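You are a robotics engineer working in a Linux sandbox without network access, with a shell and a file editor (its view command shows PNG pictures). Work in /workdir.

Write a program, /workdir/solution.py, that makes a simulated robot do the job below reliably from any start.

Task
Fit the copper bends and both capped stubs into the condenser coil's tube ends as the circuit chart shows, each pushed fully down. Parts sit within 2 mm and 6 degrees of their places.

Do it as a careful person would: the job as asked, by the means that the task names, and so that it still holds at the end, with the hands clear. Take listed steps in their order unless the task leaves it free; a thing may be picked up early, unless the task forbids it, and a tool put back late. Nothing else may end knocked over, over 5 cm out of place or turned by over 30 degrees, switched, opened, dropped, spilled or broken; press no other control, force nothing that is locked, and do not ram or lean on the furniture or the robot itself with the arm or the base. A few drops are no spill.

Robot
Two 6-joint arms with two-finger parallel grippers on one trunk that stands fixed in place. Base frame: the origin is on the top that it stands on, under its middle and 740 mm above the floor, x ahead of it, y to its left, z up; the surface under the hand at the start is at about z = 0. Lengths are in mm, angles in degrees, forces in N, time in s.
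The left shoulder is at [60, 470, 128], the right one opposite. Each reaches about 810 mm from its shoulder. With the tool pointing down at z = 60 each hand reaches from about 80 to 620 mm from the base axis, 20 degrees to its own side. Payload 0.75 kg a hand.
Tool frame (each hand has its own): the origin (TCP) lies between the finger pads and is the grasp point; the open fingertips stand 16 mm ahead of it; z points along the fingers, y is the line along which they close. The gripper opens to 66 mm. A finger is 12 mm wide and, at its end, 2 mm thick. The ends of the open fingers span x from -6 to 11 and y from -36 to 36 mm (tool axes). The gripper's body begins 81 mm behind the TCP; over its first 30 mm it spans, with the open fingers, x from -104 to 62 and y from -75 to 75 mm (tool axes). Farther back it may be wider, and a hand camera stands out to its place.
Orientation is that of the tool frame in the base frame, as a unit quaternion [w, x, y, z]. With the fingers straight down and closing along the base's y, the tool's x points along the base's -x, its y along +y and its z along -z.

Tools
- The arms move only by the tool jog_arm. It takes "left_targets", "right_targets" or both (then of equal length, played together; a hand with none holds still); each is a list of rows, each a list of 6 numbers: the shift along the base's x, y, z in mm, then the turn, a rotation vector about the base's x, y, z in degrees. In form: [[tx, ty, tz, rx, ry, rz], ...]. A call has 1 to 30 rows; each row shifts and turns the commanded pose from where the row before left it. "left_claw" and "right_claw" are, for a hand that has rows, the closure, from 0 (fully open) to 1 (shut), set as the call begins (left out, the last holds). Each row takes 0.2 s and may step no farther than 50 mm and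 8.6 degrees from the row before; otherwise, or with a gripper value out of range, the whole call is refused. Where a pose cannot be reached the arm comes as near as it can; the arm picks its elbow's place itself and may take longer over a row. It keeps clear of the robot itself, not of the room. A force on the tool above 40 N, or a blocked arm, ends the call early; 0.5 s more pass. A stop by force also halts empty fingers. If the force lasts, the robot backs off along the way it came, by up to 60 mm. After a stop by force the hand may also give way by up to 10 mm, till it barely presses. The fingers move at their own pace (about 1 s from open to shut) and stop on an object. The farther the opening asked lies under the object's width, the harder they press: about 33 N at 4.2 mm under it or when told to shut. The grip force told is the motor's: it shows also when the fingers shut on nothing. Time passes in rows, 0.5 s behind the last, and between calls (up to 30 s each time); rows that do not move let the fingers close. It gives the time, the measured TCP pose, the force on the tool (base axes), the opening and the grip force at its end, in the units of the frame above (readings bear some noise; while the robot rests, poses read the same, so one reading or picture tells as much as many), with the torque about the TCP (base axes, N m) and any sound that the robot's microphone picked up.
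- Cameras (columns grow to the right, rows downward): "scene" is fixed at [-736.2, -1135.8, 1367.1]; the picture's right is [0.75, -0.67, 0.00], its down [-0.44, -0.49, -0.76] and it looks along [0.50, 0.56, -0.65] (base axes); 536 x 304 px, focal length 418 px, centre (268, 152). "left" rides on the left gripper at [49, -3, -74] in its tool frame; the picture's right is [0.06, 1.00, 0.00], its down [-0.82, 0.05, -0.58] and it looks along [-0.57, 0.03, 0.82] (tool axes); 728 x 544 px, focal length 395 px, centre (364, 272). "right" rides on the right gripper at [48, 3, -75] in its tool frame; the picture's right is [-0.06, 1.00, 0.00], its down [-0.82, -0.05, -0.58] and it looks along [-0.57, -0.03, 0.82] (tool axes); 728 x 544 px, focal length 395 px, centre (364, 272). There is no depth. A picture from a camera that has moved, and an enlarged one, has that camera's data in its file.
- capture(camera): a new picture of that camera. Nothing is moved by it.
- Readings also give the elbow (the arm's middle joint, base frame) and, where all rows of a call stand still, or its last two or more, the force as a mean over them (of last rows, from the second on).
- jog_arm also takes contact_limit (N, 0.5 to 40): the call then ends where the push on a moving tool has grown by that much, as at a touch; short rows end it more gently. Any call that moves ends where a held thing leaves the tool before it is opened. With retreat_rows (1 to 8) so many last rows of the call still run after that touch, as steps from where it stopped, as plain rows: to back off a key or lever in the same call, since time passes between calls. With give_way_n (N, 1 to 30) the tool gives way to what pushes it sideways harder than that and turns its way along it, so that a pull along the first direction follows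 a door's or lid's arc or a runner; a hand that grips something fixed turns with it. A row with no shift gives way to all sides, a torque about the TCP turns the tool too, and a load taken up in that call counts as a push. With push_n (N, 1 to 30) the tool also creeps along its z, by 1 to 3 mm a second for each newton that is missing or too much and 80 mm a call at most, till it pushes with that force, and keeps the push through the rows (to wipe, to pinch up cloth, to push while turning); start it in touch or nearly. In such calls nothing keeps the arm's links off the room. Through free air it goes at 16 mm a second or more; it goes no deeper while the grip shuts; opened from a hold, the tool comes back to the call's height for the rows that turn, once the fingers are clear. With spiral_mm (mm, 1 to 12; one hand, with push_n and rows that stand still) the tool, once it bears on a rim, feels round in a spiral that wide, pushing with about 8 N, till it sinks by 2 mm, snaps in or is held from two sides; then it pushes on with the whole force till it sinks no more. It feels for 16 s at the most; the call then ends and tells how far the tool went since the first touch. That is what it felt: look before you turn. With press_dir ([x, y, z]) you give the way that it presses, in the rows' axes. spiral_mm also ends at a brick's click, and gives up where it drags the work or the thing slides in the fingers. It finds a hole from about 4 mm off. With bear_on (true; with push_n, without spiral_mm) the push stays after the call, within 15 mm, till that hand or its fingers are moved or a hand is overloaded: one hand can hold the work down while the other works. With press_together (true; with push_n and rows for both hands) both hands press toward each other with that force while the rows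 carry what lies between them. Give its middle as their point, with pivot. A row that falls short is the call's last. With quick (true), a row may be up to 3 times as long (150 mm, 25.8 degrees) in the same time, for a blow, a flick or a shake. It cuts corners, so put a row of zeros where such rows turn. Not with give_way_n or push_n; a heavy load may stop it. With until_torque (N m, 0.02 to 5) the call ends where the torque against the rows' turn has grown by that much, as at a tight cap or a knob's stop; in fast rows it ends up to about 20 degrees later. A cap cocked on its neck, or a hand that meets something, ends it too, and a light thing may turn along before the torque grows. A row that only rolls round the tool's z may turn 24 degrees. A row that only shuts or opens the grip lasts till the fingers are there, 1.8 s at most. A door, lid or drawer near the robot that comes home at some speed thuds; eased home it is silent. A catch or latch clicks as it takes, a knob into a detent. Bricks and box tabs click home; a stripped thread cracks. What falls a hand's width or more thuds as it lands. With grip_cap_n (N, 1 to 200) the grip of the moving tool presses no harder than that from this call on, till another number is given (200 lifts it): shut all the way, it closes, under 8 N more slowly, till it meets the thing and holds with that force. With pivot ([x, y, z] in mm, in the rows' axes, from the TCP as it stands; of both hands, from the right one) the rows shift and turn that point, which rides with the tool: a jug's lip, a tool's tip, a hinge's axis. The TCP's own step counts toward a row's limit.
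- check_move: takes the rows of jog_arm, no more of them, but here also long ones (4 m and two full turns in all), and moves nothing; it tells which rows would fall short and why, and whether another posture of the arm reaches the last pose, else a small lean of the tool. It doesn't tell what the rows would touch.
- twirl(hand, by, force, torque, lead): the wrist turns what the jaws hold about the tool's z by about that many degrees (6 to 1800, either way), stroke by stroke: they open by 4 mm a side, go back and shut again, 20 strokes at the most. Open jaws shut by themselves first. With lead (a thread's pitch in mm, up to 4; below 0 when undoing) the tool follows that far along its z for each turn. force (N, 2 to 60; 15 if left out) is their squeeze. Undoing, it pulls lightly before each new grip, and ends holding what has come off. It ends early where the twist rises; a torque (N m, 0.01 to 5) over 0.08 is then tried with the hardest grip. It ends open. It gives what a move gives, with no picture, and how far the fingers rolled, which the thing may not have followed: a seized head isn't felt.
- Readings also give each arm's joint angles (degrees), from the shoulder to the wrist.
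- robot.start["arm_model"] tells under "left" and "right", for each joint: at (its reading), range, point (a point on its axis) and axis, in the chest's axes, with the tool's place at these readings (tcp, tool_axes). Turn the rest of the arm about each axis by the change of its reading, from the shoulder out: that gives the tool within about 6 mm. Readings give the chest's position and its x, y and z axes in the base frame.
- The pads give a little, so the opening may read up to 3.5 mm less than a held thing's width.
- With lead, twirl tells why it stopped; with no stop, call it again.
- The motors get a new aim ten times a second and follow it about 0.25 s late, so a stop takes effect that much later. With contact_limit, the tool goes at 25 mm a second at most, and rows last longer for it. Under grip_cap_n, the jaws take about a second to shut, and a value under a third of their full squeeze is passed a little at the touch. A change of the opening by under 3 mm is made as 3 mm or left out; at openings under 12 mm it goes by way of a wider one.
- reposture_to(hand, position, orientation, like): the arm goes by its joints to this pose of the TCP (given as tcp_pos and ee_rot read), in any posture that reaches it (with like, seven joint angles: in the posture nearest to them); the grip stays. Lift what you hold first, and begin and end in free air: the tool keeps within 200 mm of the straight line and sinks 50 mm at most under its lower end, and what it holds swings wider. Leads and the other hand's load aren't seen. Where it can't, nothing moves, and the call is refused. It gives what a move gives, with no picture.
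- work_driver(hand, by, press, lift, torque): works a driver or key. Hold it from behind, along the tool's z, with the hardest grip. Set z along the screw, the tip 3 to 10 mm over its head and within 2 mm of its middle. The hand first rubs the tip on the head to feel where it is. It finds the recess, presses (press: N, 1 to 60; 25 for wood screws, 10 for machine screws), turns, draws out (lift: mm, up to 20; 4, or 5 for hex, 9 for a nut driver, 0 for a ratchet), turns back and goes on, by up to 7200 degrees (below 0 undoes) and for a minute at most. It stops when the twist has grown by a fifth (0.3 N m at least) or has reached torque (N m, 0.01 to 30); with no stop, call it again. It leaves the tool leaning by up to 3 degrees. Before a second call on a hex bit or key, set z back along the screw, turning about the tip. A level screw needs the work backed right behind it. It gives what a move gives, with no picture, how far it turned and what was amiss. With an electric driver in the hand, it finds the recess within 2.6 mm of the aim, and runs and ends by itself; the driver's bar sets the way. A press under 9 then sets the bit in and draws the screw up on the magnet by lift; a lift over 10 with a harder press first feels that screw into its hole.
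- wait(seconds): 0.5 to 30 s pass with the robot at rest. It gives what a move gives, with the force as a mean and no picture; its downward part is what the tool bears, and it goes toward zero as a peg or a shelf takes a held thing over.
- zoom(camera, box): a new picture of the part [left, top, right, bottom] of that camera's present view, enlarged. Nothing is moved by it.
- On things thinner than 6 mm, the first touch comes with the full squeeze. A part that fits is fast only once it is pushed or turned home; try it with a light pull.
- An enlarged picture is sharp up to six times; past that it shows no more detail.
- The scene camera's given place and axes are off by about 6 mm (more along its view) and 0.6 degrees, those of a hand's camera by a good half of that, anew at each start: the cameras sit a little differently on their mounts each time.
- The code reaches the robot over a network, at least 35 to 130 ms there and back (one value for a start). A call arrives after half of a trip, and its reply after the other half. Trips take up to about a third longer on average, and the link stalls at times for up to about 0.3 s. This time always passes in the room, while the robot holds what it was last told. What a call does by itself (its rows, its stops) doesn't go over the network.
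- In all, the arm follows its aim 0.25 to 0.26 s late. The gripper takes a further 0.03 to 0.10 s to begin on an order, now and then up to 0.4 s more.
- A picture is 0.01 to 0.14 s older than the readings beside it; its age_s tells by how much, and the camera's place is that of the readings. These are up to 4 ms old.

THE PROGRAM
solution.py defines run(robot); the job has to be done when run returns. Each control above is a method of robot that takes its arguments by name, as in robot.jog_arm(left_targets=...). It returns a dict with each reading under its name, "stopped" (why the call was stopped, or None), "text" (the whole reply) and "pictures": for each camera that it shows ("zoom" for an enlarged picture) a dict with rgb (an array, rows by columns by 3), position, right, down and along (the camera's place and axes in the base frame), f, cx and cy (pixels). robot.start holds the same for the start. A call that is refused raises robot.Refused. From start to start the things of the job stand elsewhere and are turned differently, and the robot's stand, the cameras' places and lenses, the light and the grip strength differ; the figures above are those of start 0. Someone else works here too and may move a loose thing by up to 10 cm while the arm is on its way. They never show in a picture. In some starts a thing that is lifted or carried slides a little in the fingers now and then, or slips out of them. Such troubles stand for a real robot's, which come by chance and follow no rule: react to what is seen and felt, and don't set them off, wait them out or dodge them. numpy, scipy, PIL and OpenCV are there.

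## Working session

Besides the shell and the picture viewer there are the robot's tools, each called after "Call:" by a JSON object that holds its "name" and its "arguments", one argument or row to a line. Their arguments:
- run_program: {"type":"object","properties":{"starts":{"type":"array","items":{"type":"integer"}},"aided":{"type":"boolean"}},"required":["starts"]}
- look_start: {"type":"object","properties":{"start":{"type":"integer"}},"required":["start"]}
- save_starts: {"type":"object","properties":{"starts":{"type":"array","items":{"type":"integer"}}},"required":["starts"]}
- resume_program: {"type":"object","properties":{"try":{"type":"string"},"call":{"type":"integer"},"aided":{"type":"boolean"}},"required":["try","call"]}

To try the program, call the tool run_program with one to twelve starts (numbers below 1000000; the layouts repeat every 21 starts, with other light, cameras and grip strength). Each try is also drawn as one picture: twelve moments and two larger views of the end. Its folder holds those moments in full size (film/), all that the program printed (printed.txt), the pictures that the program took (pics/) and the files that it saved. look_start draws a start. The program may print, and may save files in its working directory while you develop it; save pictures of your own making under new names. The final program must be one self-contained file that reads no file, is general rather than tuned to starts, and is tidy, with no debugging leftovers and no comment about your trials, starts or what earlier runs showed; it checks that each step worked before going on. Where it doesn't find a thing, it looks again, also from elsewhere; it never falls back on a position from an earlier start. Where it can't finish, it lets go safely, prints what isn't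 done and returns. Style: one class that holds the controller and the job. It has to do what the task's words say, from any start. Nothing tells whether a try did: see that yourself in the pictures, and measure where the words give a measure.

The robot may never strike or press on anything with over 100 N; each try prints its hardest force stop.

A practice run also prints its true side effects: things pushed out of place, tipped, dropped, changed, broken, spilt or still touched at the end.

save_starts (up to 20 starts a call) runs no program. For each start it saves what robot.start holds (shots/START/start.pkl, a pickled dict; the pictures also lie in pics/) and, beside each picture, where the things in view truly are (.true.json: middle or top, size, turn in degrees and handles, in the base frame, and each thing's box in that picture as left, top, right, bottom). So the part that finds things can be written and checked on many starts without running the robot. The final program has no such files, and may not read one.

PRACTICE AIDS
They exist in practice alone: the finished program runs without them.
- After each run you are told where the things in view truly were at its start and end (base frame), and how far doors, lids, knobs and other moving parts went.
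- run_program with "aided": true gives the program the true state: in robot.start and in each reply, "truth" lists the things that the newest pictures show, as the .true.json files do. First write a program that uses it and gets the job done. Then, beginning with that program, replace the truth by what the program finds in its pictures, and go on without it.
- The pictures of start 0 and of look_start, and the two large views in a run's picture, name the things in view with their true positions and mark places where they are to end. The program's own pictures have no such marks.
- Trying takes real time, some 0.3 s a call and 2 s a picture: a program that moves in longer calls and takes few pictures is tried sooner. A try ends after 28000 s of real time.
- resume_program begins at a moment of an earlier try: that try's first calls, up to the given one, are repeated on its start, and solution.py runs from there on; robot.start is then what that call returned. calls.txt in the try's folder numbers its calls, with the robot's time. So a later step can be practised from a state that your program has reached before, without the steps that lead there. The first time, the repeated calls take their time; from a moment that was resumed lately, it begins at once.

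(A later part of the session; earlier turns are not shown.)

```bash
cd /workdir/src && wc -l *.py && cat ../build.sh && cat 00_head.py 10_geometry.py 20_vision.py
```

```text
   38 00_head.py
  105 10_geometry.py
  196 20_vision.py
  120 25_parts.py
  142 30_room.py
  339 40_core.py
   19 45_bearings.py
  172 50_find.py
   90 60_plan.py
  147 70_handle.py
   63 80_job.py
 1431 total
#!/bin/bash
# build.sh exp.py : dev solution ; build.sh : final
cd /workdir
cat src/[0-8]*.py > core.py
if [ -n "$1" ]; then cat core.py dev_base.py "$@" > solution.py; else cat src/*.py > solution.py; fi
python3 -m pyflakes solution.py 2>/dev/null | head -20; python3 -c "import solution"
"""Fits the return bends, the crossover and the two stubs into a condenser coil."""
import heapq
import itertools
from functools import lru_cache
from types import SimpleNamespace as Record

import cv2
import numpy as np
from scipy.spatial.distance import cdist
from scipy.spatial.transform import Rotation

HANDS = ("left", "right")
SIDE = {"left": 1, "right": -1}
UP = np.array([0.0, 0.0, 1.0])

PITCH = 38.0
ROW = PITCH * np.sqrt(3) / 2
ENDS = np.array([[(row - 0.5) * ROW, PITCH * (4.75 - i - 0.5 * row), 0] for row in (0, 1) for i in range(10)])
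END_RIM, END_BODY, END_FOOT, END_HEIGHT = 8.76, 7.38, 6.91, 17.8
COIL_TOP = 137.0
TUBE, CHAMFER, SEAT = 6.35, 1.0, 12.0
RING, RING_WIRE, RING_HEIGHT = 6.85, 0.45, 12.4
STUB_HEIGHT, CAP, CAP_START = 64.0, 7.8, 29.5

FINGERTIP, FINGER_MIDDLE = 16.0, 2.8
COPPER, BLUE = 0.085, -0.17
EDGE_REDUNDANCY, SURE = 4.0, 0.66

JOINT_PLAY = np.array([0.08, 0.5, 0.35, 0.2, 0.12, 0.2])
ARM_SPREAD = np.r_[2, 1.2, 1.2, 3.5, 2.5, 3, [0.7] * 3, [0.3] * 3, [0.4] * 6, 2]
COIL_SPREAD = np.array([40, 80, 4])

HOVER, TRAVEL_ROOM, FULLY_DOWN = 40.0, 22.0, 1.0
COIL_VIEWS = [(-25, 150, 290, 0, 0), (-20, 90, 215, 0, 0), (0, 40, 200, 70, 0), (20, 80, 210, -170, -10),
              (-40, 170, 230, -50, 10), (-40, 110, 300, 0, 8), (10, 170, 240, 40, 0), (-10, 20, 230, 0, 0)]
CHART = [(10, 1), (11, 12), (2, 3), (13, 4), (5, 15), (16, 17), (7, 8), (18, 9), (14, 6), (0,), (19,)]


# ---------------------------------------------------------------- poses and kinematics

def without(things, thing):
    return [other for other in things if other is not thing]


def unit(v):
    return v / (np.linalg.norm(v, axis=-1, keepdims=True) + 1e-12)


def rot(vector):
    """Rotation matrix of a rotation vector in degrees."""
    return Rotation.from_rotvec(np.radians(np.array(vector, float))).as_matrix()


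def rotvec(R):
    return np.degrees(Rotation.from_matrix(R).as_rotvec())


def pose(p=(0, 0, 0), R=np.eye(3)):
    T = np.eye(4)
    T[:3, :3], T[:3, 3] = R, p
    return T


def turn(x=0, y=0, z=0):
    """A pose that rolls about x, then pitches about y, then yaws about z."""
    return pose(R=rot([0, 0, z]) @ rot([0, y, 0]) @ rot([x, 0, 0]))


def inv(T):
    return pose(-T[:3, :3].T @ T[:3, 3], T[:3, :3].T)


def apply(T, points):
    return np.asarray(points, float) @ T[:3, :3].T + T[:3, 3]


def nudge(T, twist, centre=None):
    """T shifted by twist[:3] and turned by twist[3:] about centre (its own origin by default)."""
    centre = T[:3, 3] if centre is None else centre
    R = rot(twist[3:])
    return pose(centre + R @ (T[:3, 3] - centre) + twist[:3], R @ T[:3, :3])


def gap(A, B):
    """The twist that takes pose B to pose A."""
    return np.r_[A[:3, 3] - B[:3, 3], rotvec(A[:3, :3] @ B[:3, :3].T)]


def shifted(T, shift):
    return pose(T[:3, 3] + shift, T[:3, :3])


def angle_between(a, b):
    return np.degrees(np.arccos(np.clip(unit(a) @ unit(b), -1, 1)))


DOWN = turn(y=180)


def arm_of(model, chest):
    """Shoulder, link lengths and joint limits of an arm in the angles that forward() uses."""
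    point = np.array(model["point"]) + chest
    upper, fore = point[3] - point[1], point[5] - point[3]
    crook = np.degrees(np.arctan2(upper[:2] @ unit(fore[:2]), upper[2])) - model["at"][1]
    limits = np.array([model["range"][i] for i in (0, 1, 3, 4, 5, 6)])
    limits += np.array([0, crook, -crook, 0, 0, 0])[:, None]
    return Record(shoulder=point[1], upper=np.linalg.norm(upper), fore=np.linalg.norm(fore),
                  hand=np.linalg.norm(model["tcp"] + chest - point[5]), limits=limits)


def forward(arm, q):
    """Tool pose, and a point and the axis of each joint, for heading, shoulder, elbow, roll, pitch, roll."""
    a = np.radians(q)
    c, s = np.cos(a), np.sin(a)
    out, side = np.array([c[0], s[0], 0]), np.array([-s[0], c[0], 0])
    elbow = arm.shoulder + arm.upper * (s[1] * out + c[1] * UP)
    fore = np.sin(a[1] + a[2]) * out + np.cos(a[1] + a[2]) * UP
    below = np.cos(a[1] + a[2]) * out - np.sin(a[1] + a[2]) * UP
    wrist = elbow + arm.fore * fore
    hinge, below = c[3] * side - s[3] * below, c[3] * below + s[3] * side
    z, x = c[4] * fore + s[4] * below, c[4] * below - s[4] * fore
    R = np.array([c[5] * x + s[5] * hinge, c[5] * hinge - s[5] * x, z]).T
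    points = np.array([arm.shoulder, arm.shoulder, elbow, wrist, wrist, wrist])
    return pose(wrist + arm.hand * z, R), points, np.array([UP, side, side, fore, hinge, z])


def inverse(arm, T):
    """Joint angles for a tool pose, elbow up. Out of reach, the elbow comes out straight."""
    y, z = T[:3, 1], T[:3, 2]
    d = T[:3, 3] - arm.hand * z - arm.shoulder
    heading, span = np.arctan2(d[1], d[0]), np.linalg.norm(d)
    lift = np.arccos(np.clip((arm.upper ** 2 + span ** 2 - arm.fore ** 2) / (2 * arm.upper * span), -1, 1))
    shoulder = np.arccos(d[2] / span) - lift
    out = np.array([np.cos(heading), np.sin(heading), 0])
    side = np.array([-out[1], out[0], 0])
    fore = unit(d - arm.upper * (np.sin(shoulder) * out + np.cos(shoulder) * UP))
    below = (fore @ UP) * out - (fore @ out) * UP
    roll = np.arctan2(z @ side, z @ below)
    hinge = np.cos(roll) * side - np.sin(roll) * below
    return np.degrees([heading, shoulder, np.arctan2(fore @ out, fore[2]) - shoulder, roll,
                       np.arccos(np.clip(fore @ z, -1, 1)), np.arctan2(T[:3, 0] @ hinge, y @ hinge)])


# ---------------------------------------------------------------- pictures and outlines

def colours(rgb):
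    """Per pixel: brightness, two colour differences, and how far the hue lies toward copper."""
    sharp = cv2.GaussianBlur(rgb.astype(np.float32), (0, 0), 0.6)
    soft = cv2.GaussianBlur(sharp, (0, 0), 0.5)
    warm = (soft[..., 0] - soft[..., 2]) / (soft.sum(2) + 40)
    grey = (soft.sum(2) > 250) & (abs(warm) < 0.07)
    if grey.sum() > 500:
        warm -= np.median(warm[grey])
    return np.dstack([sharp.mean(2), 1.2 * (sharp[..., 0] - sharp[..., 2]),
                      1.2 * (sharp[..., 0] - sharp[..., 1]), warm])


def project(view, points, camera=None):
    camera = view.camera if camera is None else camera
    local = (points - camera[:3, 3]) @ camera[:3, :3]
    return local[..., :2] / np.maximum(local[..., 2:], 1) * view.f + view.centre


def depth(view, points):
    return (points - view.camera[:3, 3]) @ view.camera[:3, 2]


def in_picture(view, points, border=4):
    pixels, size = project(view, points), np.array(view.rgb.shape[1::-1])
    return (depth(view, points) > 20) & (pixels >= border).all(-1) & (pixels < size - border).all(-1)


def on_level(view, pixels, z, camera=None):
    """Where the rays through these pixels meet the height z."""
    camera = view.camera if camera is None else camera
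    flat = (np.asarray(pixels, float) - view.centre) / view.f
    rays = np.concatenate([flat, np.ones_like(flat[..., :1])], -1) @ camera[:3, :3].T
    return camera[:3, 3] + rays * (z - camera[2, 3]) / np.minimum(rays[..., 2:], -1e-3)


def sample(image, pixels):
    """Nearest pixel values, the border repeated."""
    return image[np.clip(np.rint(pixels[..., 1]), 0, image.shape[0] - 1).astype(int),
                 np.clip(np.rint(pixels[..., 0]), 0, image.shape[1] - 1).astype(int)]


def copper_mask(view):
    mask = (view.colours[..., 3] > COPPER).astype(np.uint8)
    return cv2.morphologyEx(mask, cv2.MORPH_CLOSE, np.ones((3, 3), np.uint8))


def blob_centres(mask, least=100):
    hulls = [cv2.convexHull(c) for c in cv2.findContours(mask, cv2.RETR_EXTERNAL, cv2.CHAIN_APPROX_NONE)[0]]
    moments = [m for m in map(cv2.moments, hulls) if m["m00"] > least]
    return np.array([[m["m10"] / m["m00"], m["m01"] / m["m00"]] for m in moments]).reshape(-1, 2)


def find_edges(view, pixels, normals, reach, blue, lenient):
    """Offset along each normal to the nearest outline of copper (or of blue plastic); nan where none is.

    lenient: any other sharp edge will do where there is no such outline."""
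    steps = np.arange(-np.ceil(reach) - 5, np.ceil(reach) + 5.01, 0.5)
    at = (pixels[:, None] + steps[:, None] * normals[:, None]).astype(np.float32)
    profile = cv2.remap(view.colours, at[..., 0], at[..., 1], cv2.INTER_LINEAR, borderMode=cv2.BORDER_REPLICATE)
    hue = np.where(blue[:, None], COPPER + BLUE - profile[..., 3], profile[..., 3])
    k = np.arange(10, len(steps) - 10)
    inside = np.maximum.reduce([hue[:, k - j] for j in (2, 4, 6, 8)])
    outside = np.maximum.reduce([hue[:, k + j] for j in (4, 6, 8)])
    slope = np.pad(np.linalg.norm(profile[:, 2:, :3] - profile[:, :-2, :3], axis=2), ((0, 0), (1, 1)))
    fitting = (inside > COPPER) & (outside < COPPER - 0.02) & (inside - outside > 0.05) & (slope[:, k] > 3)
    score = np.maximum(fitting * (1 - np.clip(hue[:, k + 3] * 5, 0, 0.8)), 0.2 * lenient * (slope[:, k] > 6))
    score *= (slope[:, k] >= slope[:, k - 1]) & (slope[:, k] > slope[:, k + 1])
    score *= np.minimum(slope[:, k], 25) * np.exp(-0.5 * (steps[k] / reach) ** 2)
    row, best = np.arange(len(pixels)), k[score.argmax(1)]
    before, peak, after = slope[row, best - 1], slope[row, best], slope[row, best + 1]
    offset = steps[best] + 0.25 * (before - after) / np.minimum(before - 2 * peak + after, -1e-6)
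    return np.where(score.max(1) > 0, offset, np.nan)


def hidden(eye, points, balls):
    """Which points lie in line with one of the balls (rows of x, y, z, radius)."""
    if len(balls) == 0 or len(points) == 0:
        return np.zeros(len(points), bool)
    to_ball = balls[:, :3] - eye
    return ((to_ball ** 2).sum(1) - (unit(points - eye) @ to_ball.T) ** 2 < (balls[:, 3] + 0.7) ** 2).any(1)


def by_fingers(view, points):
    """Which points are in line with a finger, as the hand's own camera sees them."""
    local = apply(view.eye @ inv(view.camera), points)
    ahead = unit(local - view.eye[:3, 3])[:, None] * np.arange(30, 130, 2.0)[:, None] + view.eye[:3, 3]
    back, out = FINGERTIP - ahead[..., 2], abs(ahead[..., 1]) - view.width / 2
    inside = ((back > -1) & (out > 0.11 * back - 0.5) & (out < 3.5 + 0.47 * back)
              & (abs(ahead[..., 0] - FINGER_MIDDLE) < 5.8 + 0.38 * back))
    return inside.any(1)


def circle(count):
    a = np.arange(count) * 2 * np.pi / count
    return np.c_[np.cos(a), np.sin(a), 0 * a]


def coil_outline(eye, ends):
    """Points, normals, tangents and weights of the outline of these tube ends, in the coil's frame."""
    centres, ring = ENDS[ends][:, None], circle(28)
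    facing = unit((eye - centres)[..., :2])

    def misses(points, below, radius):
        ray = points - eye
        cut = eye + ray * (-below - eye[2]) / ray[..., 2:]
        return np.linalg.norm((cut - centres)[..., :2], axis=-1) > radius + 0.25

    pieces = []
    rim = centres + END_RIM * ring
    seen = np.all([misses(rim, below, END_BODY) for below in (3, 6, 10, 14, END_HEIGHT)], 0)
    pieces.append((rim, ring, np.cross(ring, UP), 1.0, seen))
    foot = centres + END_FOOT * ring - END_HEIGHT * UP
    seen = misses(foot, 0, END_RIM) & misses(foot, 8, END_BODY) & ((facing * ring[:, :2]).sum(-1) > 0.5)
    pieces.append((foot, ring, np.cross(ring, UP), 0.3, seen))
    across = np.concatenate([-facing[..., 1:], facing[..., :1], 0 * facing[..., :1]], -1) * [[1], [-1]]
    for below in (5, 7, 9, 11):
        flank = centres + END_BODY * across - below * UP
        pieces.append((flank, across, UP, 1.0, misses(flank, 0, END_RIM)))
    columns = [[np.broadcast_to(v, p.shape)[seen] for v in (p, n, t)] + [np.full(seen.sum(), w)]
               for p, n, t, w, seen in pieces]
    points, normals, tangents, weights = (np.concatenate(c) for c in zip(*columns))
    return points, normals, tangents, weights, np.zeros(len(points), bool)


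def camera_shift(view, brightness):
    """How far a hand camera sits from its given place, told by the open fingers. The view is in the tool frame."""
    edges = [([-1.9, 33, 16], [7.6, 33, 16], [0, -1, 1]), ([-1.9, 33, 16], [-11.4, 35.8, -9], [-1, -1, 0]),
             ([7.6, 36.3, 16], [10.7, 42.3, 1], [1, 0, 0.4])]
    points, outward = [], []
    for first, last, normal in np.r_[edges, np.array(edges) * [1, -1, 1]]:
        along = unit(project(view, last) - project(view, first))
        across = np.array([-along[1], along[0]])
        points += list(np.linspace(first, last, 14)[2:-2])
        outward += [across * np.sign(across @ (project(view, first + normal) - project(view, first)))] * 10
    shift = np.zeros(3)
    for step, count, apart in ((1, 13, 3), (0.2, 6, 0.8)):
        steps = np.arange(-count, count + 1) * step
        shifts = shift + np.stack(np.meshgrid(steps, steps, steps), -1).reshape(-1, 3)
        pixels = project(view, np.array(points) - shifts[:, None])
        inner, outer = (cv2.remap(brightness, (pixels + side * np.array(outward)).astype(np.float32), None,
                                  cv2.INTER_LINEAR) for side in (-apart, apart))
        shift = shifts[(np.clip(outer - inner, -20, 120 / apart) * (inner < 120)).mean(1).argmax()]
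    return shift


def outline_length(view, points):
    """About how many mm of outline these points of it stand for, as the view shows them."""
    if len(points) == 0:
        return 0
    flat = project(view, points) * depth(view, points).mean() / view.f
    return 2 * (1 / np.clip(1 - cdist(flat, flat) / 2, 0, 1).sum(1)).sum()


def fit(view, outline, T, spread, centre, reaches, covers=(), lenient=True):
    """Moves pose T so that the outline lies on the edges in the view. Gives None where too few are found.

    spread: how far T may be off (mm, degrees about centre), or the inverse of its covariance.
    reaches: search distances of the passes, in mm. covers: balls that may hide the outline."""
    prior = np.diag(1 / np.array(spread, float) ** 2) if np.ndim(spread) == 1 else spread
    start, total, eye, R = T, np.zeros(6), view.camera[:3, 3], view.camera[:3, :3]
    for reach in reaches:
        features = outline(apply(inv(T), eye))
        world = apply(T, features[0])
        keep = in_picture(view, world) & (depth(view, world) < 520)
        keep &= ~by_fingers(view, world) & ~hidden(eye, world, covers)
        if keep.sum() < 12:
            return None
        world, points, normals, tangents, weights, blue = (column[keep] for column in (world, *features))
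        pixels, size = project(view, world), view.f / np.median(depth(view, world))
        along = unit(project(view, world + 0.1 * tangents @ T[:3, :3].T) - pixels)
        outward = np.c_[-along[:, 1], along[:, 0]]
        outward *= np.sign(((project(view, world + 0.1 * normals @ T[:3, :3].T) - pixels) * outward).sum(1))[:, None]
        window, grain = max(2.5, reach * size), max(0.5, 0.12 * size)
        offset = find_edges(view, pixels, outward, window, blue, lenient and reach < 1.5)
        found = ~np.isnan(offset)
        if found.sum() < 12:
            return None
        edges = pixels + np.nan_to_num(offset)[:, None] * outward
        for step in range(5):
            world = apply(T, points)
            local = (world - eye) @ R
            slide = np.c_[outward, -(outward * local[:, :2]).sum(1) / local[:, 2]] * view.f / local[:, 2:] @ R.T
            jacobian = np.c_[slide, np.radians(np.cross(world - centre - total[:3], slide))]
            error = ((edges - project(view, world)) * outward).sum(1)
            scale = max(grain, 0.5 * window * 0.7 ** step)
            weight = found * weights / (scale ** 2 + error ** 2) / EDGE_REDUNDANCY
            information = jacobian.T @ (jacobian * weight[:, None])
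            total += np.linalg.solve(information + prior, jacobian.T @ (weight * error) - prior @ total)
            T = nudge(start, total, centre)
    close, main = found & (abs(error) < 2.4 * grain), weights == 1
    return Record(pose=T, information=information, moved=total, length=outline_length(view, world[close]),
                  share=outline_length(view, world[close & main]) / max(1, outline_length(view, world[main])))
```

```bash
cd /workdir/src && cat 25_parts.py 30_room.py 40_core.py
```

```text
# ---------------------------------------------------------------- the parts

def u_tube(name, span, height):
    """A U-shaped tube. Its frame: the origin between the tips, x along the span, z toward the apex."""
    radius = span / 2
    leg = height - TUBE - radius
    a = np.linspace(0, np.pi, int(np.pi * radius / 1.5))
    z = np.arange(CHAMFER, leg - 0.5, 1.5)
    rising = np.c_[0 * z + radius, 0 * z, z]
    line = np.r_[rising, np.c_[radius * np.cos(a), 0 * a, leg + radius * np.sin(a)], rising[::-1] * [-1, 1, 1]]
    return Record(name=name, span=span, height=height, line=line, radii=np.full(len(line), TUBE),
                  colour=np.full(len(line), "copper"), yaws=(0, 180))


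def stub(colour):
    """A straight tube with a plastic cap. Its frame: the origin at the tip, z toward the cap."""
    z = np.r_[np.arange(CHAMFER, CAP_START - 1), np.linspace(CAP_START, STUB_HEIGHT - 2, 33)]
    return Record(name=colour + " stub", span=0, height=STUB_HEIGHT, line=np.c_[0 * z, 0 * z, z],
                  radii=np.where(z < CAP_START, TUBE, CAP), colour=np.where(z < CAP_START, "copper", colour),
                  yaws=range(0, 360, 30))


def first_hit(eye, points, line, axes, radii):
    """How far behind each point its ray from the eye meets a tube with this centre line; infinite where it doesn't."""
    rays, centres = unit(points - eye), line - eye
    slope = rays @ axes.T
    to_disc = (centres * axes).sum(1) / np.where(abs(slope) < 0.01, 0.01, slope)
    in_disc = np.linalg.norm(rays[:, None] * to_disc[..., None] - centres, axis=2) < radii
    along = rays @ centres.T
    half_chord = radii ** 2 - (centres ** 2).sum(1) + along ** 2
    in_ball = (half_chord > 0) & (abs(slope) < 0.25) & (np.arange(len(line)) % max(1, len(line) - 1) > 0)
    hits = np.minimum(np.where(in_disc, to_disc, np.inf), np.where(in_ball, along - np.sqrt(abs(half_chord)), np.inf))
    return hits.min(1) - np.linalg.norm(points - eye, axis=1)


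def part_outline(eye, part, sunk=0):
    """Points, normals, tangents and weights of a part's outline in its own frame, and which of them are blue."""
    line, axes, count = part.line, unit(np.gradient(part.line, axis=0)), len(part.line)
    to_eye = eye - line
    end_on = abs((unit(to_eye) * axes).sum(1))
    to_eye -= (to_eye * axes).sum(1, keepdims=True) * axes
    lean = np.minimum(part.radii[:, None] / np.linalg.norm(to_eye, axis=1, keepdims=True), 1)
    across = np.cross(axes, unit(to_eye)) * np.sqrt(1 - lean ** 2)
    normals = np.r_[unit(to_eye) * lean + across, unit(to_eye) * lean - across]
    index, tangents, ring = np.tile(np.arange(count), 2), np.r_[axes, axes], circle(24)
    turning = [k for k in range(1, count - 1) if end_on[k] > max(0.99, end_on[k - 1], end_on[k + 1])]
    cap_rim = list(np.flatnonzero(np.diff(part.radii)) + 1)
    for k in [0, count - 1] + cap_rim + turning:
        around = ring @ [np.cross([0, 1, 0], axes[k]), [0, 1, 0], axes[k]]
        normals, tangents = np.r_[normals, around], np.r_[tangents, np.cross(around, axes[k])]
        index = np.r_[index, [k] * len(ring)]
    points, blue = line[index] + part.radii[index, None] * normals, part.colour[index] == "blue"
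    rings = np.unique([[side * part.span / 2, 0, RING_HEIGHT] for side in (1, -1)], axis=0)
    tube = line, axes, part.radii - 0.15
    behind = np.minimum(first_hit(eye, points, *tube),
                        first_hit(eye, points, rings, 0 * rings + UP, RING + RING_WIRE - 0.15))
    keep = (behind > np.where(np.isin(index, cap_rim), 1.5, 200)) & (points[:, 2] > sunk)
    wire = (rings[:, None] + RING * ring).reshape(-1, 3)
    around = np.tile(np.cross(ring, UP), (len(rings), 1))
    aside = unit(np.cross(around, wire - eye))
    wire, around, aside = np.r_[wire, wire], np.r_[around, around], np.r_[aside, -aside]
    hit = first_hit(eye, wire + 2 * RING_WIRE * aside, *tube)
    shown = (abs(hit - 5) < 8.5) & (first_hit(eye, wire, *tube) > 0) & ((wire + aside)[:, 2] > sunk)
    return (np.r_[points[keep], (wire + RING_WIRE * aside)[shown]], np.r_[normals[keep], -aside[shown]],
            np.r_[tangents[keep], around[shown]], np.r_[np.ones(keep.sum()), np.full(shown.sum(), 0.7)],
            np.r_[blue[keep], np.zeros(shown.sum(), bool)])


def lying(yaw):
    return turn(x=90, z=yaw)


def resting_poses(part):
    """The ways a part can rest on a level top, with its middle over the origin."""
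    if part.span:
        turns = [turn(z=yaw) for yaw in range(0, 180, 10)] + [turn(y=15, z=yaw) for yaw in range(0, 360, 15)]
    else:
        turns = [turn()]
    poses = [T @ pose(-part.height / 2 * UP) for T in turns + [lying(yaw) for yaw in range(0, 360, 12)]]
    return [shifted(T, (part.radii - apply(T, part.line)[:, 2]).max() * UP - TUBE * UP * (T[2, 2] > 0.5)) for T in poses]


def middle_of(part, T):
    return apply(T, part.height / 2 * UP)


def match_shape(view, evidence, part, spot, poses):
    """Scores each resting pose near the spot. Gives (score, pose) pairs, the best first.

    evidence: a picture for each colour, 1 where that shows, -1 where it doesn't, and 0 where it can't be told."""
    eye, scale, size, shades = view.camera[:3, 3], 1.25, int(part.span * 0.4) + 32, [part.colour[-1], "copper"]
    z = unit(spot + 20 * UP - eye)
    x = unit(np.cross(view.camera[:3, 1], z))
    facing = Record(camera=pose(eye, np.array([x, np.cross(z, x), z]).T), centre=np.array([size, size]),
                    f=np.linalg.norm(spot + 20 * UP - eye) / scale)
    grid = np.stack(np.meshgrid(*[np.arange(-size - 20, size + 21.0)] * 2, facing.f), -1)[:, :, 0]
    pixels = project(view, apply(facing.camera, grid)).astype(np.float32)
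    crops = [cv2.remap(evidence[shade], pixels, None, cv2.INTER_LINEAR) for shade in shades]

    def stroke(points, width):
        line = np.rint(16 * (project(facing, points) - project(facing, centre) + size)).astype(np.int32)
        return cv2.polylines(np.zeros((2 * size + 1,) * 2, np.float32), [line], False, 1, int(width / scale), shift=4)

    results = []
    for T in poses:
        T = shifted(T, spot)
        centre, main = middle_of(part, T), apply(T, part.line[part.colour == shades[0]][3:-3])
        body = stroke(main, 1.8 * part.radii[-1])
        near = cv2.dilate(body, np.ones((3, 3), np.uint8))
        halo = stroke(main, 3.6 * part.radii[-1]) - near
        rest = 0 * body if part.span else stroke(apply(T, part.line[16:-36]), 1.5 * TUBE) * (1 - near)
        area = body.sum() + rest.sum()
        scores = cv2.matchTemplate(crops[0], 0.6 * body / area - 0.4 * halo / halo.sum(), cv2.TM_CCORR)
        if not part.span:
            scores += cv2.matchTemplate(crops[1], 0.6 * rest / area, cv2.TM_CCORR) - 0.08 * (T[2, 2] < 0.5)
        _, score, _, at = cv2.minMaxLoc(scores)
        results.append((score, shifted(T, on_level(facing, np.array(at) - 20 + size, centre[2]) - centre)))
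    return sorted(results, key=lambda result: -result[0])


# ---------------------------------------------------------------- keeping clear

def box_points(low, high, step):
    """Points all over the faces of a box."""
    axes = [np.linspace(a, b, int(np.ceil((b - a) / step)) + 1) for a, b in zip(low, high)]
    grid = np.stack(np.meshgrid(*axes), -1).reshape(-1, 3)
    return grid[((grid == low) | (grid == high)).any(1)]


def with_radius(points, radius):
    return np.c_[points, np.broadcast_to(radius, len(points))]


@lru_cache(None)
def gripper_balls(width):
    """The gripper at this opening as balls (x, y, z, radius) in the tool frame, the more padded the farther back."""
    finger = []
    for back in (0, 3, 7, 12, 18, 25, 33, 42, 52, 62, 76):
        flare = 0.38 * back if back < 70 else 14
        finger += [[x, width / 2 + y, FINGERTIP - back] for y in (0.11 * back, min(2.5 + 0.47 * back, 28))
                   for x in np.linspace(-2 - flare, 7.6 + flare, 3 + int(flare / 5))]
    rail = box_points((-18, -77, -104), (20, 77, -73), 16)
    housing = [[x, y, z, 10] for y in (-12, 12)
               for x, z in ((-101, -103), (-107, -120), (-82, -113), (-62, -124), (-100, -142), (-45, -138))]
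    balls = np.r_[with_radius(np.r_[finger, np.array(finger) * [1, -1, 1], rail], 0), housing,
                  [[51, 0, -87, 14], [32, 0, -92, 8], [0, 0, -130, 38], [0, 0, -165, 40], [0, 0, -200, 36]]]
    balls[:, 3] += 0.03 * np.hypot(balls[:, 0] - FINGER_MIDDLE, balls[:, 2] - FINGERTIP)
    return balls


def moved(T, balls):
    return np.c_[apply(T, balls[:, :3]), balls[:, 3]]


def lowest(balls):
    return (balls[:, 2] - balls[:, 3]).min()


def part_balls(part, T):
    return moved(T, with_radius(part.line, part.radii)[::2])


def box_distance(points, T, half):
    outside = abs((points - T[:3, 3]) @ T[:3, :3]) - half
    return np.linalg.norm(np.maximum(outside, 0), axis=1) + np.minimum(outside.max(1), 0)


def rod_distance(points, first, last, radius):
    along = np.subtract(last, first)
    share = np.clip((points - first) @ along / (along @ along), 0, 1)
    return np.linalg.norm(points - first - share[:, None] * along, axis=1) - radius


def fixtures(coil):
    """The boxes, rods and balls that stand fast: the coil with its clamps, trays and charts, and the robot's trunk."""
    foot = coil @ pose(-COIL_TOP * UP)
    boxes = [(pose([0, 0, 76]), (36, 218, 43.5)), (pose([0, 0, 68.5]), (25.3, 190, 68.5)),
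             (pose([-140, 0, 3]), (12, 40, 4))]
    rods, cups = [((0, 0, 0), (0, 0, 1), 56), ((0, 0, 0), (0, 0, 70), 38), ((0, 0, 70), (-165, 0, 520), 25),
                  ((-165, 0, 520), (-60, 0, 640), 60)], [[-115.5, -225, 11], [-115.5, -291, 11]]
    for side in (1, -1):
        boxes += [(pose([0, side * 235, 18]), (44, 28, 18)), (pose([0, side * 235, 40]), (18, 22, 8)),
                  (pose([-140, side * 170, 5]), (44, 135, 5)),
                  (pose([200, side * 457, 133]) @ turn(z=side * 107), (210, 97, 133))]
        cups += [[x, side * y, 11] for x in (-115.5, -164) for y in (51, 89, 135, 173)] + [[-164, side * 260, 11]]
    boxes = [(foot @ T, np.array(half)) for T, half in boxes]
    for side in (1, -1):
        boxes += [(pose([60, side * 470, 4]) @ turn(z=yaw), np.array([100, 42, 6])) for yaw in (0, 45, 90, 135)]
        boxes += [(pose([-85, side * 470, 28]), np.array([75, 55, 30]))]
        rods += [((60, side * 470, 0), (60, side * 470, 50), 74), ((60, side * 470, 50), (60, side * 470, 130), 55)]
    return Record(boxes=boxes, rods=rods, balls=with_radius(apply(foot, cups), 10.5))


def distance_to(room, points, balls=(), floor=True):
    """Distance from each point to the table, the fixtures and these further balls."""
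    middle = (points.max(0) + points.min(0))[None] / 2
    reach = np.linalg.norm(points - middle, axis=1).max() + 75
    distances = [points[:, 2]] * floor + [rod_distance(points, *rod) for rod in room.rods]
    distances += [box_distance(points, *box) for box in room.boxes if box_distance(middle, *box)[0] < reach]
    balls = np.r_[room.balls, np.reshape(balls, (-1, 4))]
    balls = balls[np.linalg.norm(balls[:, :3] - middle, axis=1) < reach]
    if len(balls):
        distances.append((cdist(points, balls[:, :3]) - balls[:, 3]).min(1))
    return np.min(distances, 0)


# ---------------------------------------------------------------- ways to hold the parts

def grasps_for(part):
    """Tool poses in the part's frame, the best first. With a straight one, the part can be pushed home."""
    grasps = []

    def add(place, bite, width, opening, cost, straight=False):
        for flip in (0, 180):
            tool = place @ turn(z=flip) @ DOWN @ pose([-FINGER_MIDDLE, 0, bite - FINGERTIP])
            fingers = apply(tool, gripper_balls(opening)[gripper_balls(opening)[:, 2] > -40, :3])
            swept = np.concatenate([fingers - back * tool[:3, 2] for back in (0, 4, 8, 14)])
            blind = straight * np.clip((tool[2, 0] + 0.2) * 4, 0, 1.5)
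            tight = max(0, 3 - (cdist(swept, part.line) - part.radii).min())
            if tight > 2.5:
                return
            clears_table = lowest(moved(tool, gripper_balls(opening))) > 0
            grasps.append(Record(tool=tool, width=width, opening=opening, cost=cost + blind + tight, straight=straight,
                                 raises=clears_table and abs(tool[2, 1]) < 0.1 and -0.72 < tool[2, 2] < -0.5
                                 and cost == (2.5 if part.span == PITCH else 4)))

    if not part.span:
        for yaw in range(0, 180, 30):
            for pitch in (0, 12, -12, 25, -25):
                add(pose((part.height - 9) * UP) @ turn(y=pitch, z=yaw), 13, 2 * CAP, 30, abs(pitch) // 20, True)
            for pitch in (53, -53, 90, -90):
                add(pose((part.height - 18) * UP) @ turn(y=pitch, z=yaw), 5, 2 * CAP, 28, 4, abs(pitch) < 60)
        return sorted(grasps, key=lambda grasp: grasp.cost)
    radius = part.span / 2

    def on_arc(angle):
        return pose((part.height - TUBE - radius) * UP) @ turn(y=angle) @ pose(radius * UP)

    for angle, roll in itertools.product((0, 14, -14, 27, -27), (0, 10, -10, 22, -22)):
        add(on_arc(angle) @ turn(x=roll), 11, 2 * TUBE, 26, abs(angle) // 20 * 0.6 + abs(roll) / 7, abs(roll) < 15)
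    for lean in [0] + [side * lean for side in (1, -1) for lean in (12, 20, 28, 36, 45, 53, 70, 90, 110, 128)]:
        across, bite = turn(x=lean) @ turn(z=90), 7 if abs(lean) < 40 else 4
        if part.span < 45:
            add(pose((8 + bite) * UP) @ across, bite, part.span + 2 * TUBE, 63, 2.5)
            add(pose((8 + bite) * UP) @ across, bite, part.span + 2 * TUBE, 57, 4)
        for side in (1, -1):
            add(pose([side * radius, 0, 13]) @ across, bite, 2 * TUBE, 22, 4)
    spots = [on_arc(angle) for angle in range(-80, 81, 20)]
    spots += [pose([side * radius, 0, 11]) @ turn(y=side * 90) for side in (1, -1)]
    rolls = [0] + [side * roll for side in (1, -1) for roll in (30, 55, 76, 90, 104)]
    for spot, roll, pitch in itertools.product(spots, rolls, (0, 14, -14, 24, -24, 34, -34, 45, -45)):
        add(spot @ turn(x=roll) @ turn(y=pitch), 4.5, 2 * TUBE, 23, 4 + abs(pitch) / 30 + 0.7 * (roll % 90 > 0))
    return sorted(grasps, key=lambda grasp: grasp.cost)


BEND, CROSSOVER = u_tube("short bend", PITCH, 43.0), u_tube("crossover", 2 * ROW, 66.0)
RED_STUB, BLUE_STUB = stub("red"), stub("blue")
PARTS = (RED_STUB, BLUE_STUB, CROSSOVER, BEND)
for kind in PARTS:
    kind.resting, kind.grasps = resting_poses(kind), grasps_for(kind)


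class CoilFitter:
    """Drives both arms and does the job."""

    def __init__(self, robot):
        self.robot = robot
        self.state = dict(robot.start)
        chest = np.array(self.state["chest position"])
        self.arm = {h: arm_of(self.state["arm_model"][h], chest) for h in HANDS}
        self.mount = {h: inv(self.reading(h)) @ self.camera_of(self.state["pictures"][h]) for h in HANDS}
        self.lens = {h: Record(f=p["f"], centre=np.array([p["cx"], p["cy"]]) - 0.5, size=p["rgb"].shape[1::-1])
                     for h, p in self.state["pictures"].items()}
< truncated lines 274-339 >
...elf.camera_model(seen.hand, seen.q)
                error, weight = gap(self.coil @ seen.camera, camera), np.linalg.inv(seen.noise + scatter)
                if len(self.sightings) > 8 and seen is not self.sightings[-1]:
                    weight /= 1 + error @ weight @ error / 30
                normal += jacobian.T @ weight @ jacobian
                pull += jacobian.T @ weight @ error
            self.doubt = np.linalg.inv(normal)
            values += self.doubt @ pull
            self.flaws = dict(zip(HANDS, values[:-3].reshape(2, -1)))
            self.coil = nudge(self.coil_guess, np.r_[values[-3:-1], 0, 0, 0, values[-1]])
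        self.room = fixtures(self.coil)

    # ------------------------------------------------------------ moving

    def jog(self, hand, path, rest=0):
        """Takes the joints along a path of readings, making up for their play. Tells whether nothing stopped them."""
        arm, before = self.arm[hand], self.joints(hand)
        aim, last, play, rows = before, before, self.play[hand], []
        for q in path:
            wanted = np.where(abs(q - last) > 0.04, np.sign(q - last) * JOINT_PLAY, play)
            following = aim + (q - last) + (wanted - play)
            row = gap(forward(arm, following)[0], forward(arm, aim)[0])
            pieces = 1 + int(max(np.linalg.norm(row[:3]) / 49, np.linalg.norm(row[3:]) / 8.4))
            rows += [row / pieces] * pieces
            aim, last, play = following, q, wanted
        rows += [np.zeros(6)] * rest
        for at in range(0, len(rows), 30):
            reply = self.call("jog_arm", **{hand + "_targets": np.round(rows[at:at + 30], 4).tolist()})
            if reply["stopped"] or "out of reach" in reply["text"]:
                self.play[hand] = np.zeros(6)
                return False
        self.play[hand] = np.clip(self.play[hand] + aim - self.joints(hand), -JOINT_PLAY, JOINT_PLAY)
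        return True

    def straight(self, hand, T, step=20):
        """Joint readings along the straight way from the tool's pose to T."""
        start = self.tool(hand)
        twist = gap(T, start)
        count = int(np.ceil(max(np.linalg.norm(twist[:3]) / step, np.linalg.norm(twist[3:]) / 6, 1e-3)))
        return [self.joints_for(hand, nudge(start, twist * k / count)) for k in range(1, count + 1)]

    def swing(self, hand, first, last, step=32):
        """Joint readings along the even way from one posture to another."""
        arm, count = self.arm[hand], 8
        ways = [forward(arm, first + (last - first) * k / count)[0] for k in range(count + 1)]
        steps = np.array([gap(b, a) for a, b in zip(ways, ways[1:])]) * count
        count = int(np.ceil(max(np.linalg.norm(steps[:, :3], axis=1).max() / step,
                                np.linalg.norm(steps[:, 3:], axis=1).max() / step * 4.6, 1e-3)))
        return [first + (last - first) * k / count for k in range(1, count + 1)]

    def posture(self, hand, T):
        """The joint readings for T if the arm can take them with ease, else None."""
        q, limits = self.joints_for(hand, T), self.arm[hand].limits
        easy = q[2] > 22 and q[4] > 20 and abs(q[3]) < 110
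        return q if easy and (q > limits[:, 0] + 6).all() and (q < limits[:, 1] - 6).all() else None

    def things(self, skip=None):
        """The loose and the fitted parts as balls."""
        poses = [(item.part, item.pose) for item in self.loose if item is not skip]
        poses += [(slot.part, self.place_of(slot)) for slot in self.slots if slot.filled and slot is not skip]
        return np.concatenate([np.zeros((0, 4))] + [part_balls(*each) for each in poses])

    def arm_balls(self, hand, q, width):
        elbow, wrist = forward(self.arm[hand], q + self.flaws[hand][:6])[1][2:4]
        balls = moved(self.true_pose(hand, q), gripper_balls(width))
        return np.r_[balls, with_radius(np.linspace(elbow, wrist, 8), 36)]

    def own_room(self, hand, q):
        """How far the gripper is from where the robot won't take it: near its own upper arm and the arm's base."""
        (tool, points, _), shoulder = forward(self.arm[hand], q), self.arm[hand].shoulder
        balls = moved(tool, gripper_balls(66))
        to_base = np.maximum(np.linalg.norm(balls[:, :2] - shoulder[:2], axis=1) - 112, balls[:, 2] - 80)
        return (np.minimum(rod_distance(balls[:, :3], shoulder, points[2], 78), to_base) - balls[:, 3]).min()

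    def clearance(self, hand, q, width, things, held=None):
        """The least distance between the arm at these joint readings, with what it holds, and anything else."""
        balls, own = self.arm_balls(hand, q, width), self.own_room(hand, q)
        if held is not None:
            balls = np.r_[balls, part_balls(held.part, self.true_pose(hand, q) @ held.pose)]
        height = balls[:, 2] - balls[:, 3]
        height += 4 * ((balls[:, 3] < 0.5) & (height > -0.5))
        return min(2 * own, height.min(), (distance_to(self.room, balls[:, :3], things, False) - balls[:, 3]).min())

    def route(self, hand, goal, held):
        """Postures through which the arm can swing to the goal and stay clear of everything."""
        start, width, other = self.joints(hand), int(self.state[hand + "_width"]), without(HANDS, hand)[0]
        things = np.r_[self.things(held), self.arm_balls(other, self.joints(other), 66)[::3] + [0, 0, 0, 15]]
        ends = [(self.true_pose(hand, q), self.clearance(hand, q, width, things, held)) for q in (start, goal)]

        def clear(q):
            at = self.true_pose(hand, q)[:3, 3]
            need = min([TRAVEL_ROOM] + [room - 2 + 0.1 * np.linalg.norm(at - T[:3, 3]) for T, room in ends])
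            return self.clearance(hand, q, width, things, held) >= need

        nodes = [start, goal]
        for (T, _), q in zip(ends, (start, goal)):
            inward = unit((self.arm[hand].shoulder - T[:3, 3]) * [1, 1, 0])
            nodes += [self.posture(hand, shifted(T, rise * UP + pull * inward))
                      for rise, pull in ((50, 0), (110, 0), (190, 0), (110, 70), (220, 110), (150, -80))]
            nodes += [self.posture(hand, T @ pose(-90 * UP))]
            nodes += [np.r_[heading * SIDE[hand], -5, 85, 0, 100, q[5]] for heading in (-15, -50)]
        nodes = [q for q in nodes if q is not None]
        queue, done = [(0.0, [0])], set()
        while queue:
            length, way = heapq.heappop(queue)
            here = way[-1]
            if here in done or (here and not all(map(clear, self.swing(hand, nodes[way[-2]], nodes[here], 14)))):
                continue
            if here == 1:
                return [nodes[k] for k in way[1:]]
            done.add(here)
            for k in set(range(len(nodes))) - done:
                heapq.heappush(queue, (length + 8 + np.linalg.norm((nodes[k] - nodes[here]) * [2, 2, 2, 1, 1, 0.5]),
                                       way + [k]))
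        return None

    def travel(self, hand, T, held=None):
        """Takes the tool to T by a free way, the other arm parked first. Tells whether it got there."""
        other, goal = without(HANDS, hand)[0], self.joints_for(hand, T)
        if self.out == other:
            self.park(other)
        self.out = hand
        way = self.route(hand, goal, held)
        if way is None and self.tool(hand)[2, 3] < 240:
            self.shift(hand, HOVER * UP)
            way = self.route(hand, goal, held)
        if way is None:
            return False
        path, last = [], self.joints(hand)
        for q in way:
            path += self.swing(hand, last, q) + [q]
            last = q
        if not self.jog(hand, path, rest=1):
            return False
        miss = gap(self.tool(hand), T)
        return np.linalg.norm(miss[:3]) < 30 and np.linalg.norm(miss[3:]) < 10

    @staticmethod
    def parked(hand):
        return pose([250, SIDE[hand] * 420, 300]) @ DOWN

    def park(self, hand):
        self.out = None
        parked = self.travel(hand, self.parked(hand))
        self.out = None
        return parked

    def shift(self, hand, way):
        return self.jog(hand, self.straight(hand, shifted(self.tool(hand), way), 10), rest=1)

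    def reach(self, hand, T, point, within, step=8):
        """Goes straight to T and corrects the pose till this point of the tool is so near its place.

        Height counts less. Tells whether the point came near enough to go on."""
        for _ in range(5):
            if not self.jog(hand, self.straight(hand, T, step), rest=1):
                return False
            miss = np.linalg.norm((apply(self.tool(hand), point) - apply(T, point)) * [1, 1, 0.4])
            if miss < within:
                break
        return miss < within + 2

    def press(self, hand, force, sideways=np.zeros((8, 3))):
        """Lowers the tool till it pushes down with this force, while it makes these sideways steps."""
        self.call("jog_arm", **{hand + "_targets": np.round(np.c_[sideways, 0 * sideways], 3).tolist()},
                  push_n=force, press_dir=[0, 0, -1])
        self.play[hand] = np.zeros(6)

    def grip(self, hand, width):
        """Opens or shuts the fingers to this width."""
        self.call("jog_arm", **{hand + "_targets": [[0.0] * 6], hand + "_claw": 1 - width / 66})

    # ------------------------------------------------------------ looking

    def look(self, hand, box=None):
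        """A picture from a hand's camera, placed by the calibration."""
        if box is None:
            picture = self.call("capture", camera=hand)["pictures"][hand]
        else:
            picture = self.call("zoom", camera=hand, box=box)["pictures"]["zoom"]
        q = inverse(self.arm[hand], self.camera_of(picture) @ inv(self.mount[hand]))
        view = Record(hand=hand, q=q, rgb=picture["rgb"], colours=colours(picture["rgb"]), f=picture["f"],
                      centre=np.array([picture["cx"], picture["cy"]]) - 0.5, camera=self.camera_model(hand, q)[0],
                      eye=self.eye(hand), width=self.state[hand + "_width"])
        dark = (view.colours[..., 0] < 48) & (view.colours[..., 3] < COPPER)
        view.free = cv2.dilate(cv2.erode(dark.astype(np.uint8), np.ones((9, 9))), np.ones((13, 13))) == 0
        return view

    def look_at(self, hand, points, border=20):
        """An enlarged picture that shows these points with so many mm around them."""
        view = Record(camera=self.tool(hand) @ self.eye(hand), f=self.lens[hand].f, centre=self.lens[hand].centre)
        pixels, size = project(view, points), np.array(self.lens[hand].size)
        half = np.ptp(pixels, axis=0) / 2 + border * view.f / max(depth(view, points).min(), 40)
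        half = size / 2 * np.clip((2 * half / size).max(), 0.25, 0.9)
        middle = np.clip((pixels.max(0) + pixels.min(0)) / 2, half, size - half)
        return self.look(hand, [int(value) for value in np.r_[middle - half, middle + half]])

    def sight_fingers(self, hand, views):
        """Places the hand's camera by the open fingers, which stay dark in all of these views."""
        view = Record(camera=self.mount[hand], f=views[0].f, centre=views[0].centre)
        self.mount_shift[hand] = camera_shift(view, np.max([v.colours[..., 0] for v in views], 0))
        free = np.any([v.free for v in views], 0)
        self.lens[hand].open = cv2.erode(free.astype(np.uint8), np.ones((45, 45))) > 0

    def match_grid(self, view, span):
        """Lays the grid of tube ends over the copper blobs of a view. Gives the coil's pose as seen, or None."""
        blobs, middles = blob_centres(copper_mask(view)), apply(self.coil, ENDS - 7 * UP)
        best, eye = (3, None), view.camera[:3, 3]
        if len(blobs) < 4:
            return None
        for rise in (-15, 0, 15):
            spots = on_level(view, blobs, middles[0, 2] + rise)[:, :2]
            for yaw in range(-9, 10, 3):
                T = nudge(self.coil, np.array([0, 0, rise, 0, 0, yaw]))
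                grid = apply(T, ENDS - 7 * UP)
                for shift in (spots[:, None] - grid[:, :2]).reshape(-1, 2):
                    if (abs(shift) < span).all():
                        moved = grid + np.r_[shift, 0]
                        near = np.linalg.norm(moved[:, None, :2] - spots, axis=2).min(1)
                        shown = in_picture(view, moved, 20) & sample(view.free, project(view, moved))
                        score = np.exp(-0.5 * (near / 5) ** 2).sum() - (shown & (near > 14)).sum()
                        if score > best[0]:
                            best = (score, shifted(T, np.r_[shift, 0]))
        start, total = best[1], np.zeros(6)
        if start is None:
            return None
        prior = np.diag(1 / np.array([15, 15, 15, 4, 4, 4]) ** 2)
        for scale in (4, 4, 4, 2, 2, 2):
            middles = apply(nudge(start, total, eye), ENDS - 7 * UP)
            pixels, size = project(view, middles), depth(view, middles)[:, None] / view.f
            errors = (blobs[np.linalg.norm(pixels[:, None] - blobs, axis=2).argmin(1)] - pixels) * size
            near = np.linalg.norm(errors, axis=1)
            weight = np.repeat((near < 12) * in_picture(view, middles, 15) / (1 + (near / scale) ** 2) / 2, 2)
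            jacobian = np.array([((project(view, apply(nudge(start, total + d, eye), ENDS - 7 * UP)) - pixels)
                                  * size).ravel() / 0.01 for d in np.eye(6) * 0.01]).T
            total += np.linalg.solve(jacobian.T @ (jacobian * weight[:, None]) + prior,
                                     jacobian.T @ (weight * errors.ravel()) - prior @ total)
        return nudge(start, total, eye)

    def sight_coil(self, view, span=None, covers=(), ends=np.arange(20)):
        """Finds the coil in a view, places the view's camera by it and adds that to the calibration."""
        _, jacobian, scatter = self.camera_model(view.hand, view.q)
        doubt = jacobian @ self.doubt @ jacobian.T + scatter
        start = self.coil if span is None else self.match_grid(view, span)
        if start is None:
            return False
        spread = np.linalg.inv(4 * doubt) if span is None else [10, 10, 10, 3, 3, 3]
        result = fit(view, lambda eye: coil_outline(eye, ends), start, spread, view.camera[:3, 3],
                     (3, 2, 1, 0.8), covers, lenient=False)
        if result is None or result.length < 45 or result.share < 0.5:
            return False
        camera = inv(result.pose) @ view.camera
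        noise = np.linalg.inv(result.information + np.diag(1 / np.array([30, 30, 30, 10, 10, 10]) ** 2))
        error = gap(self.coil @ camera, view.camera)
        view.fit, view.chi = result, error @ np.linalg.solve(doubt + noise, error)
        if view.chi > 60:
            return False
        self.sightings.append(Record(hand=view.hand, q=view.q, camera=camera, noise=noise))
        self.calibrate()
        model = self.camera_model(view.hand, view.q)[0]
        view.camera = nudge(model, scatter @ np.linalg.solve(scatter + noise, gap(self.coil @ camera, model)))
        return True
```

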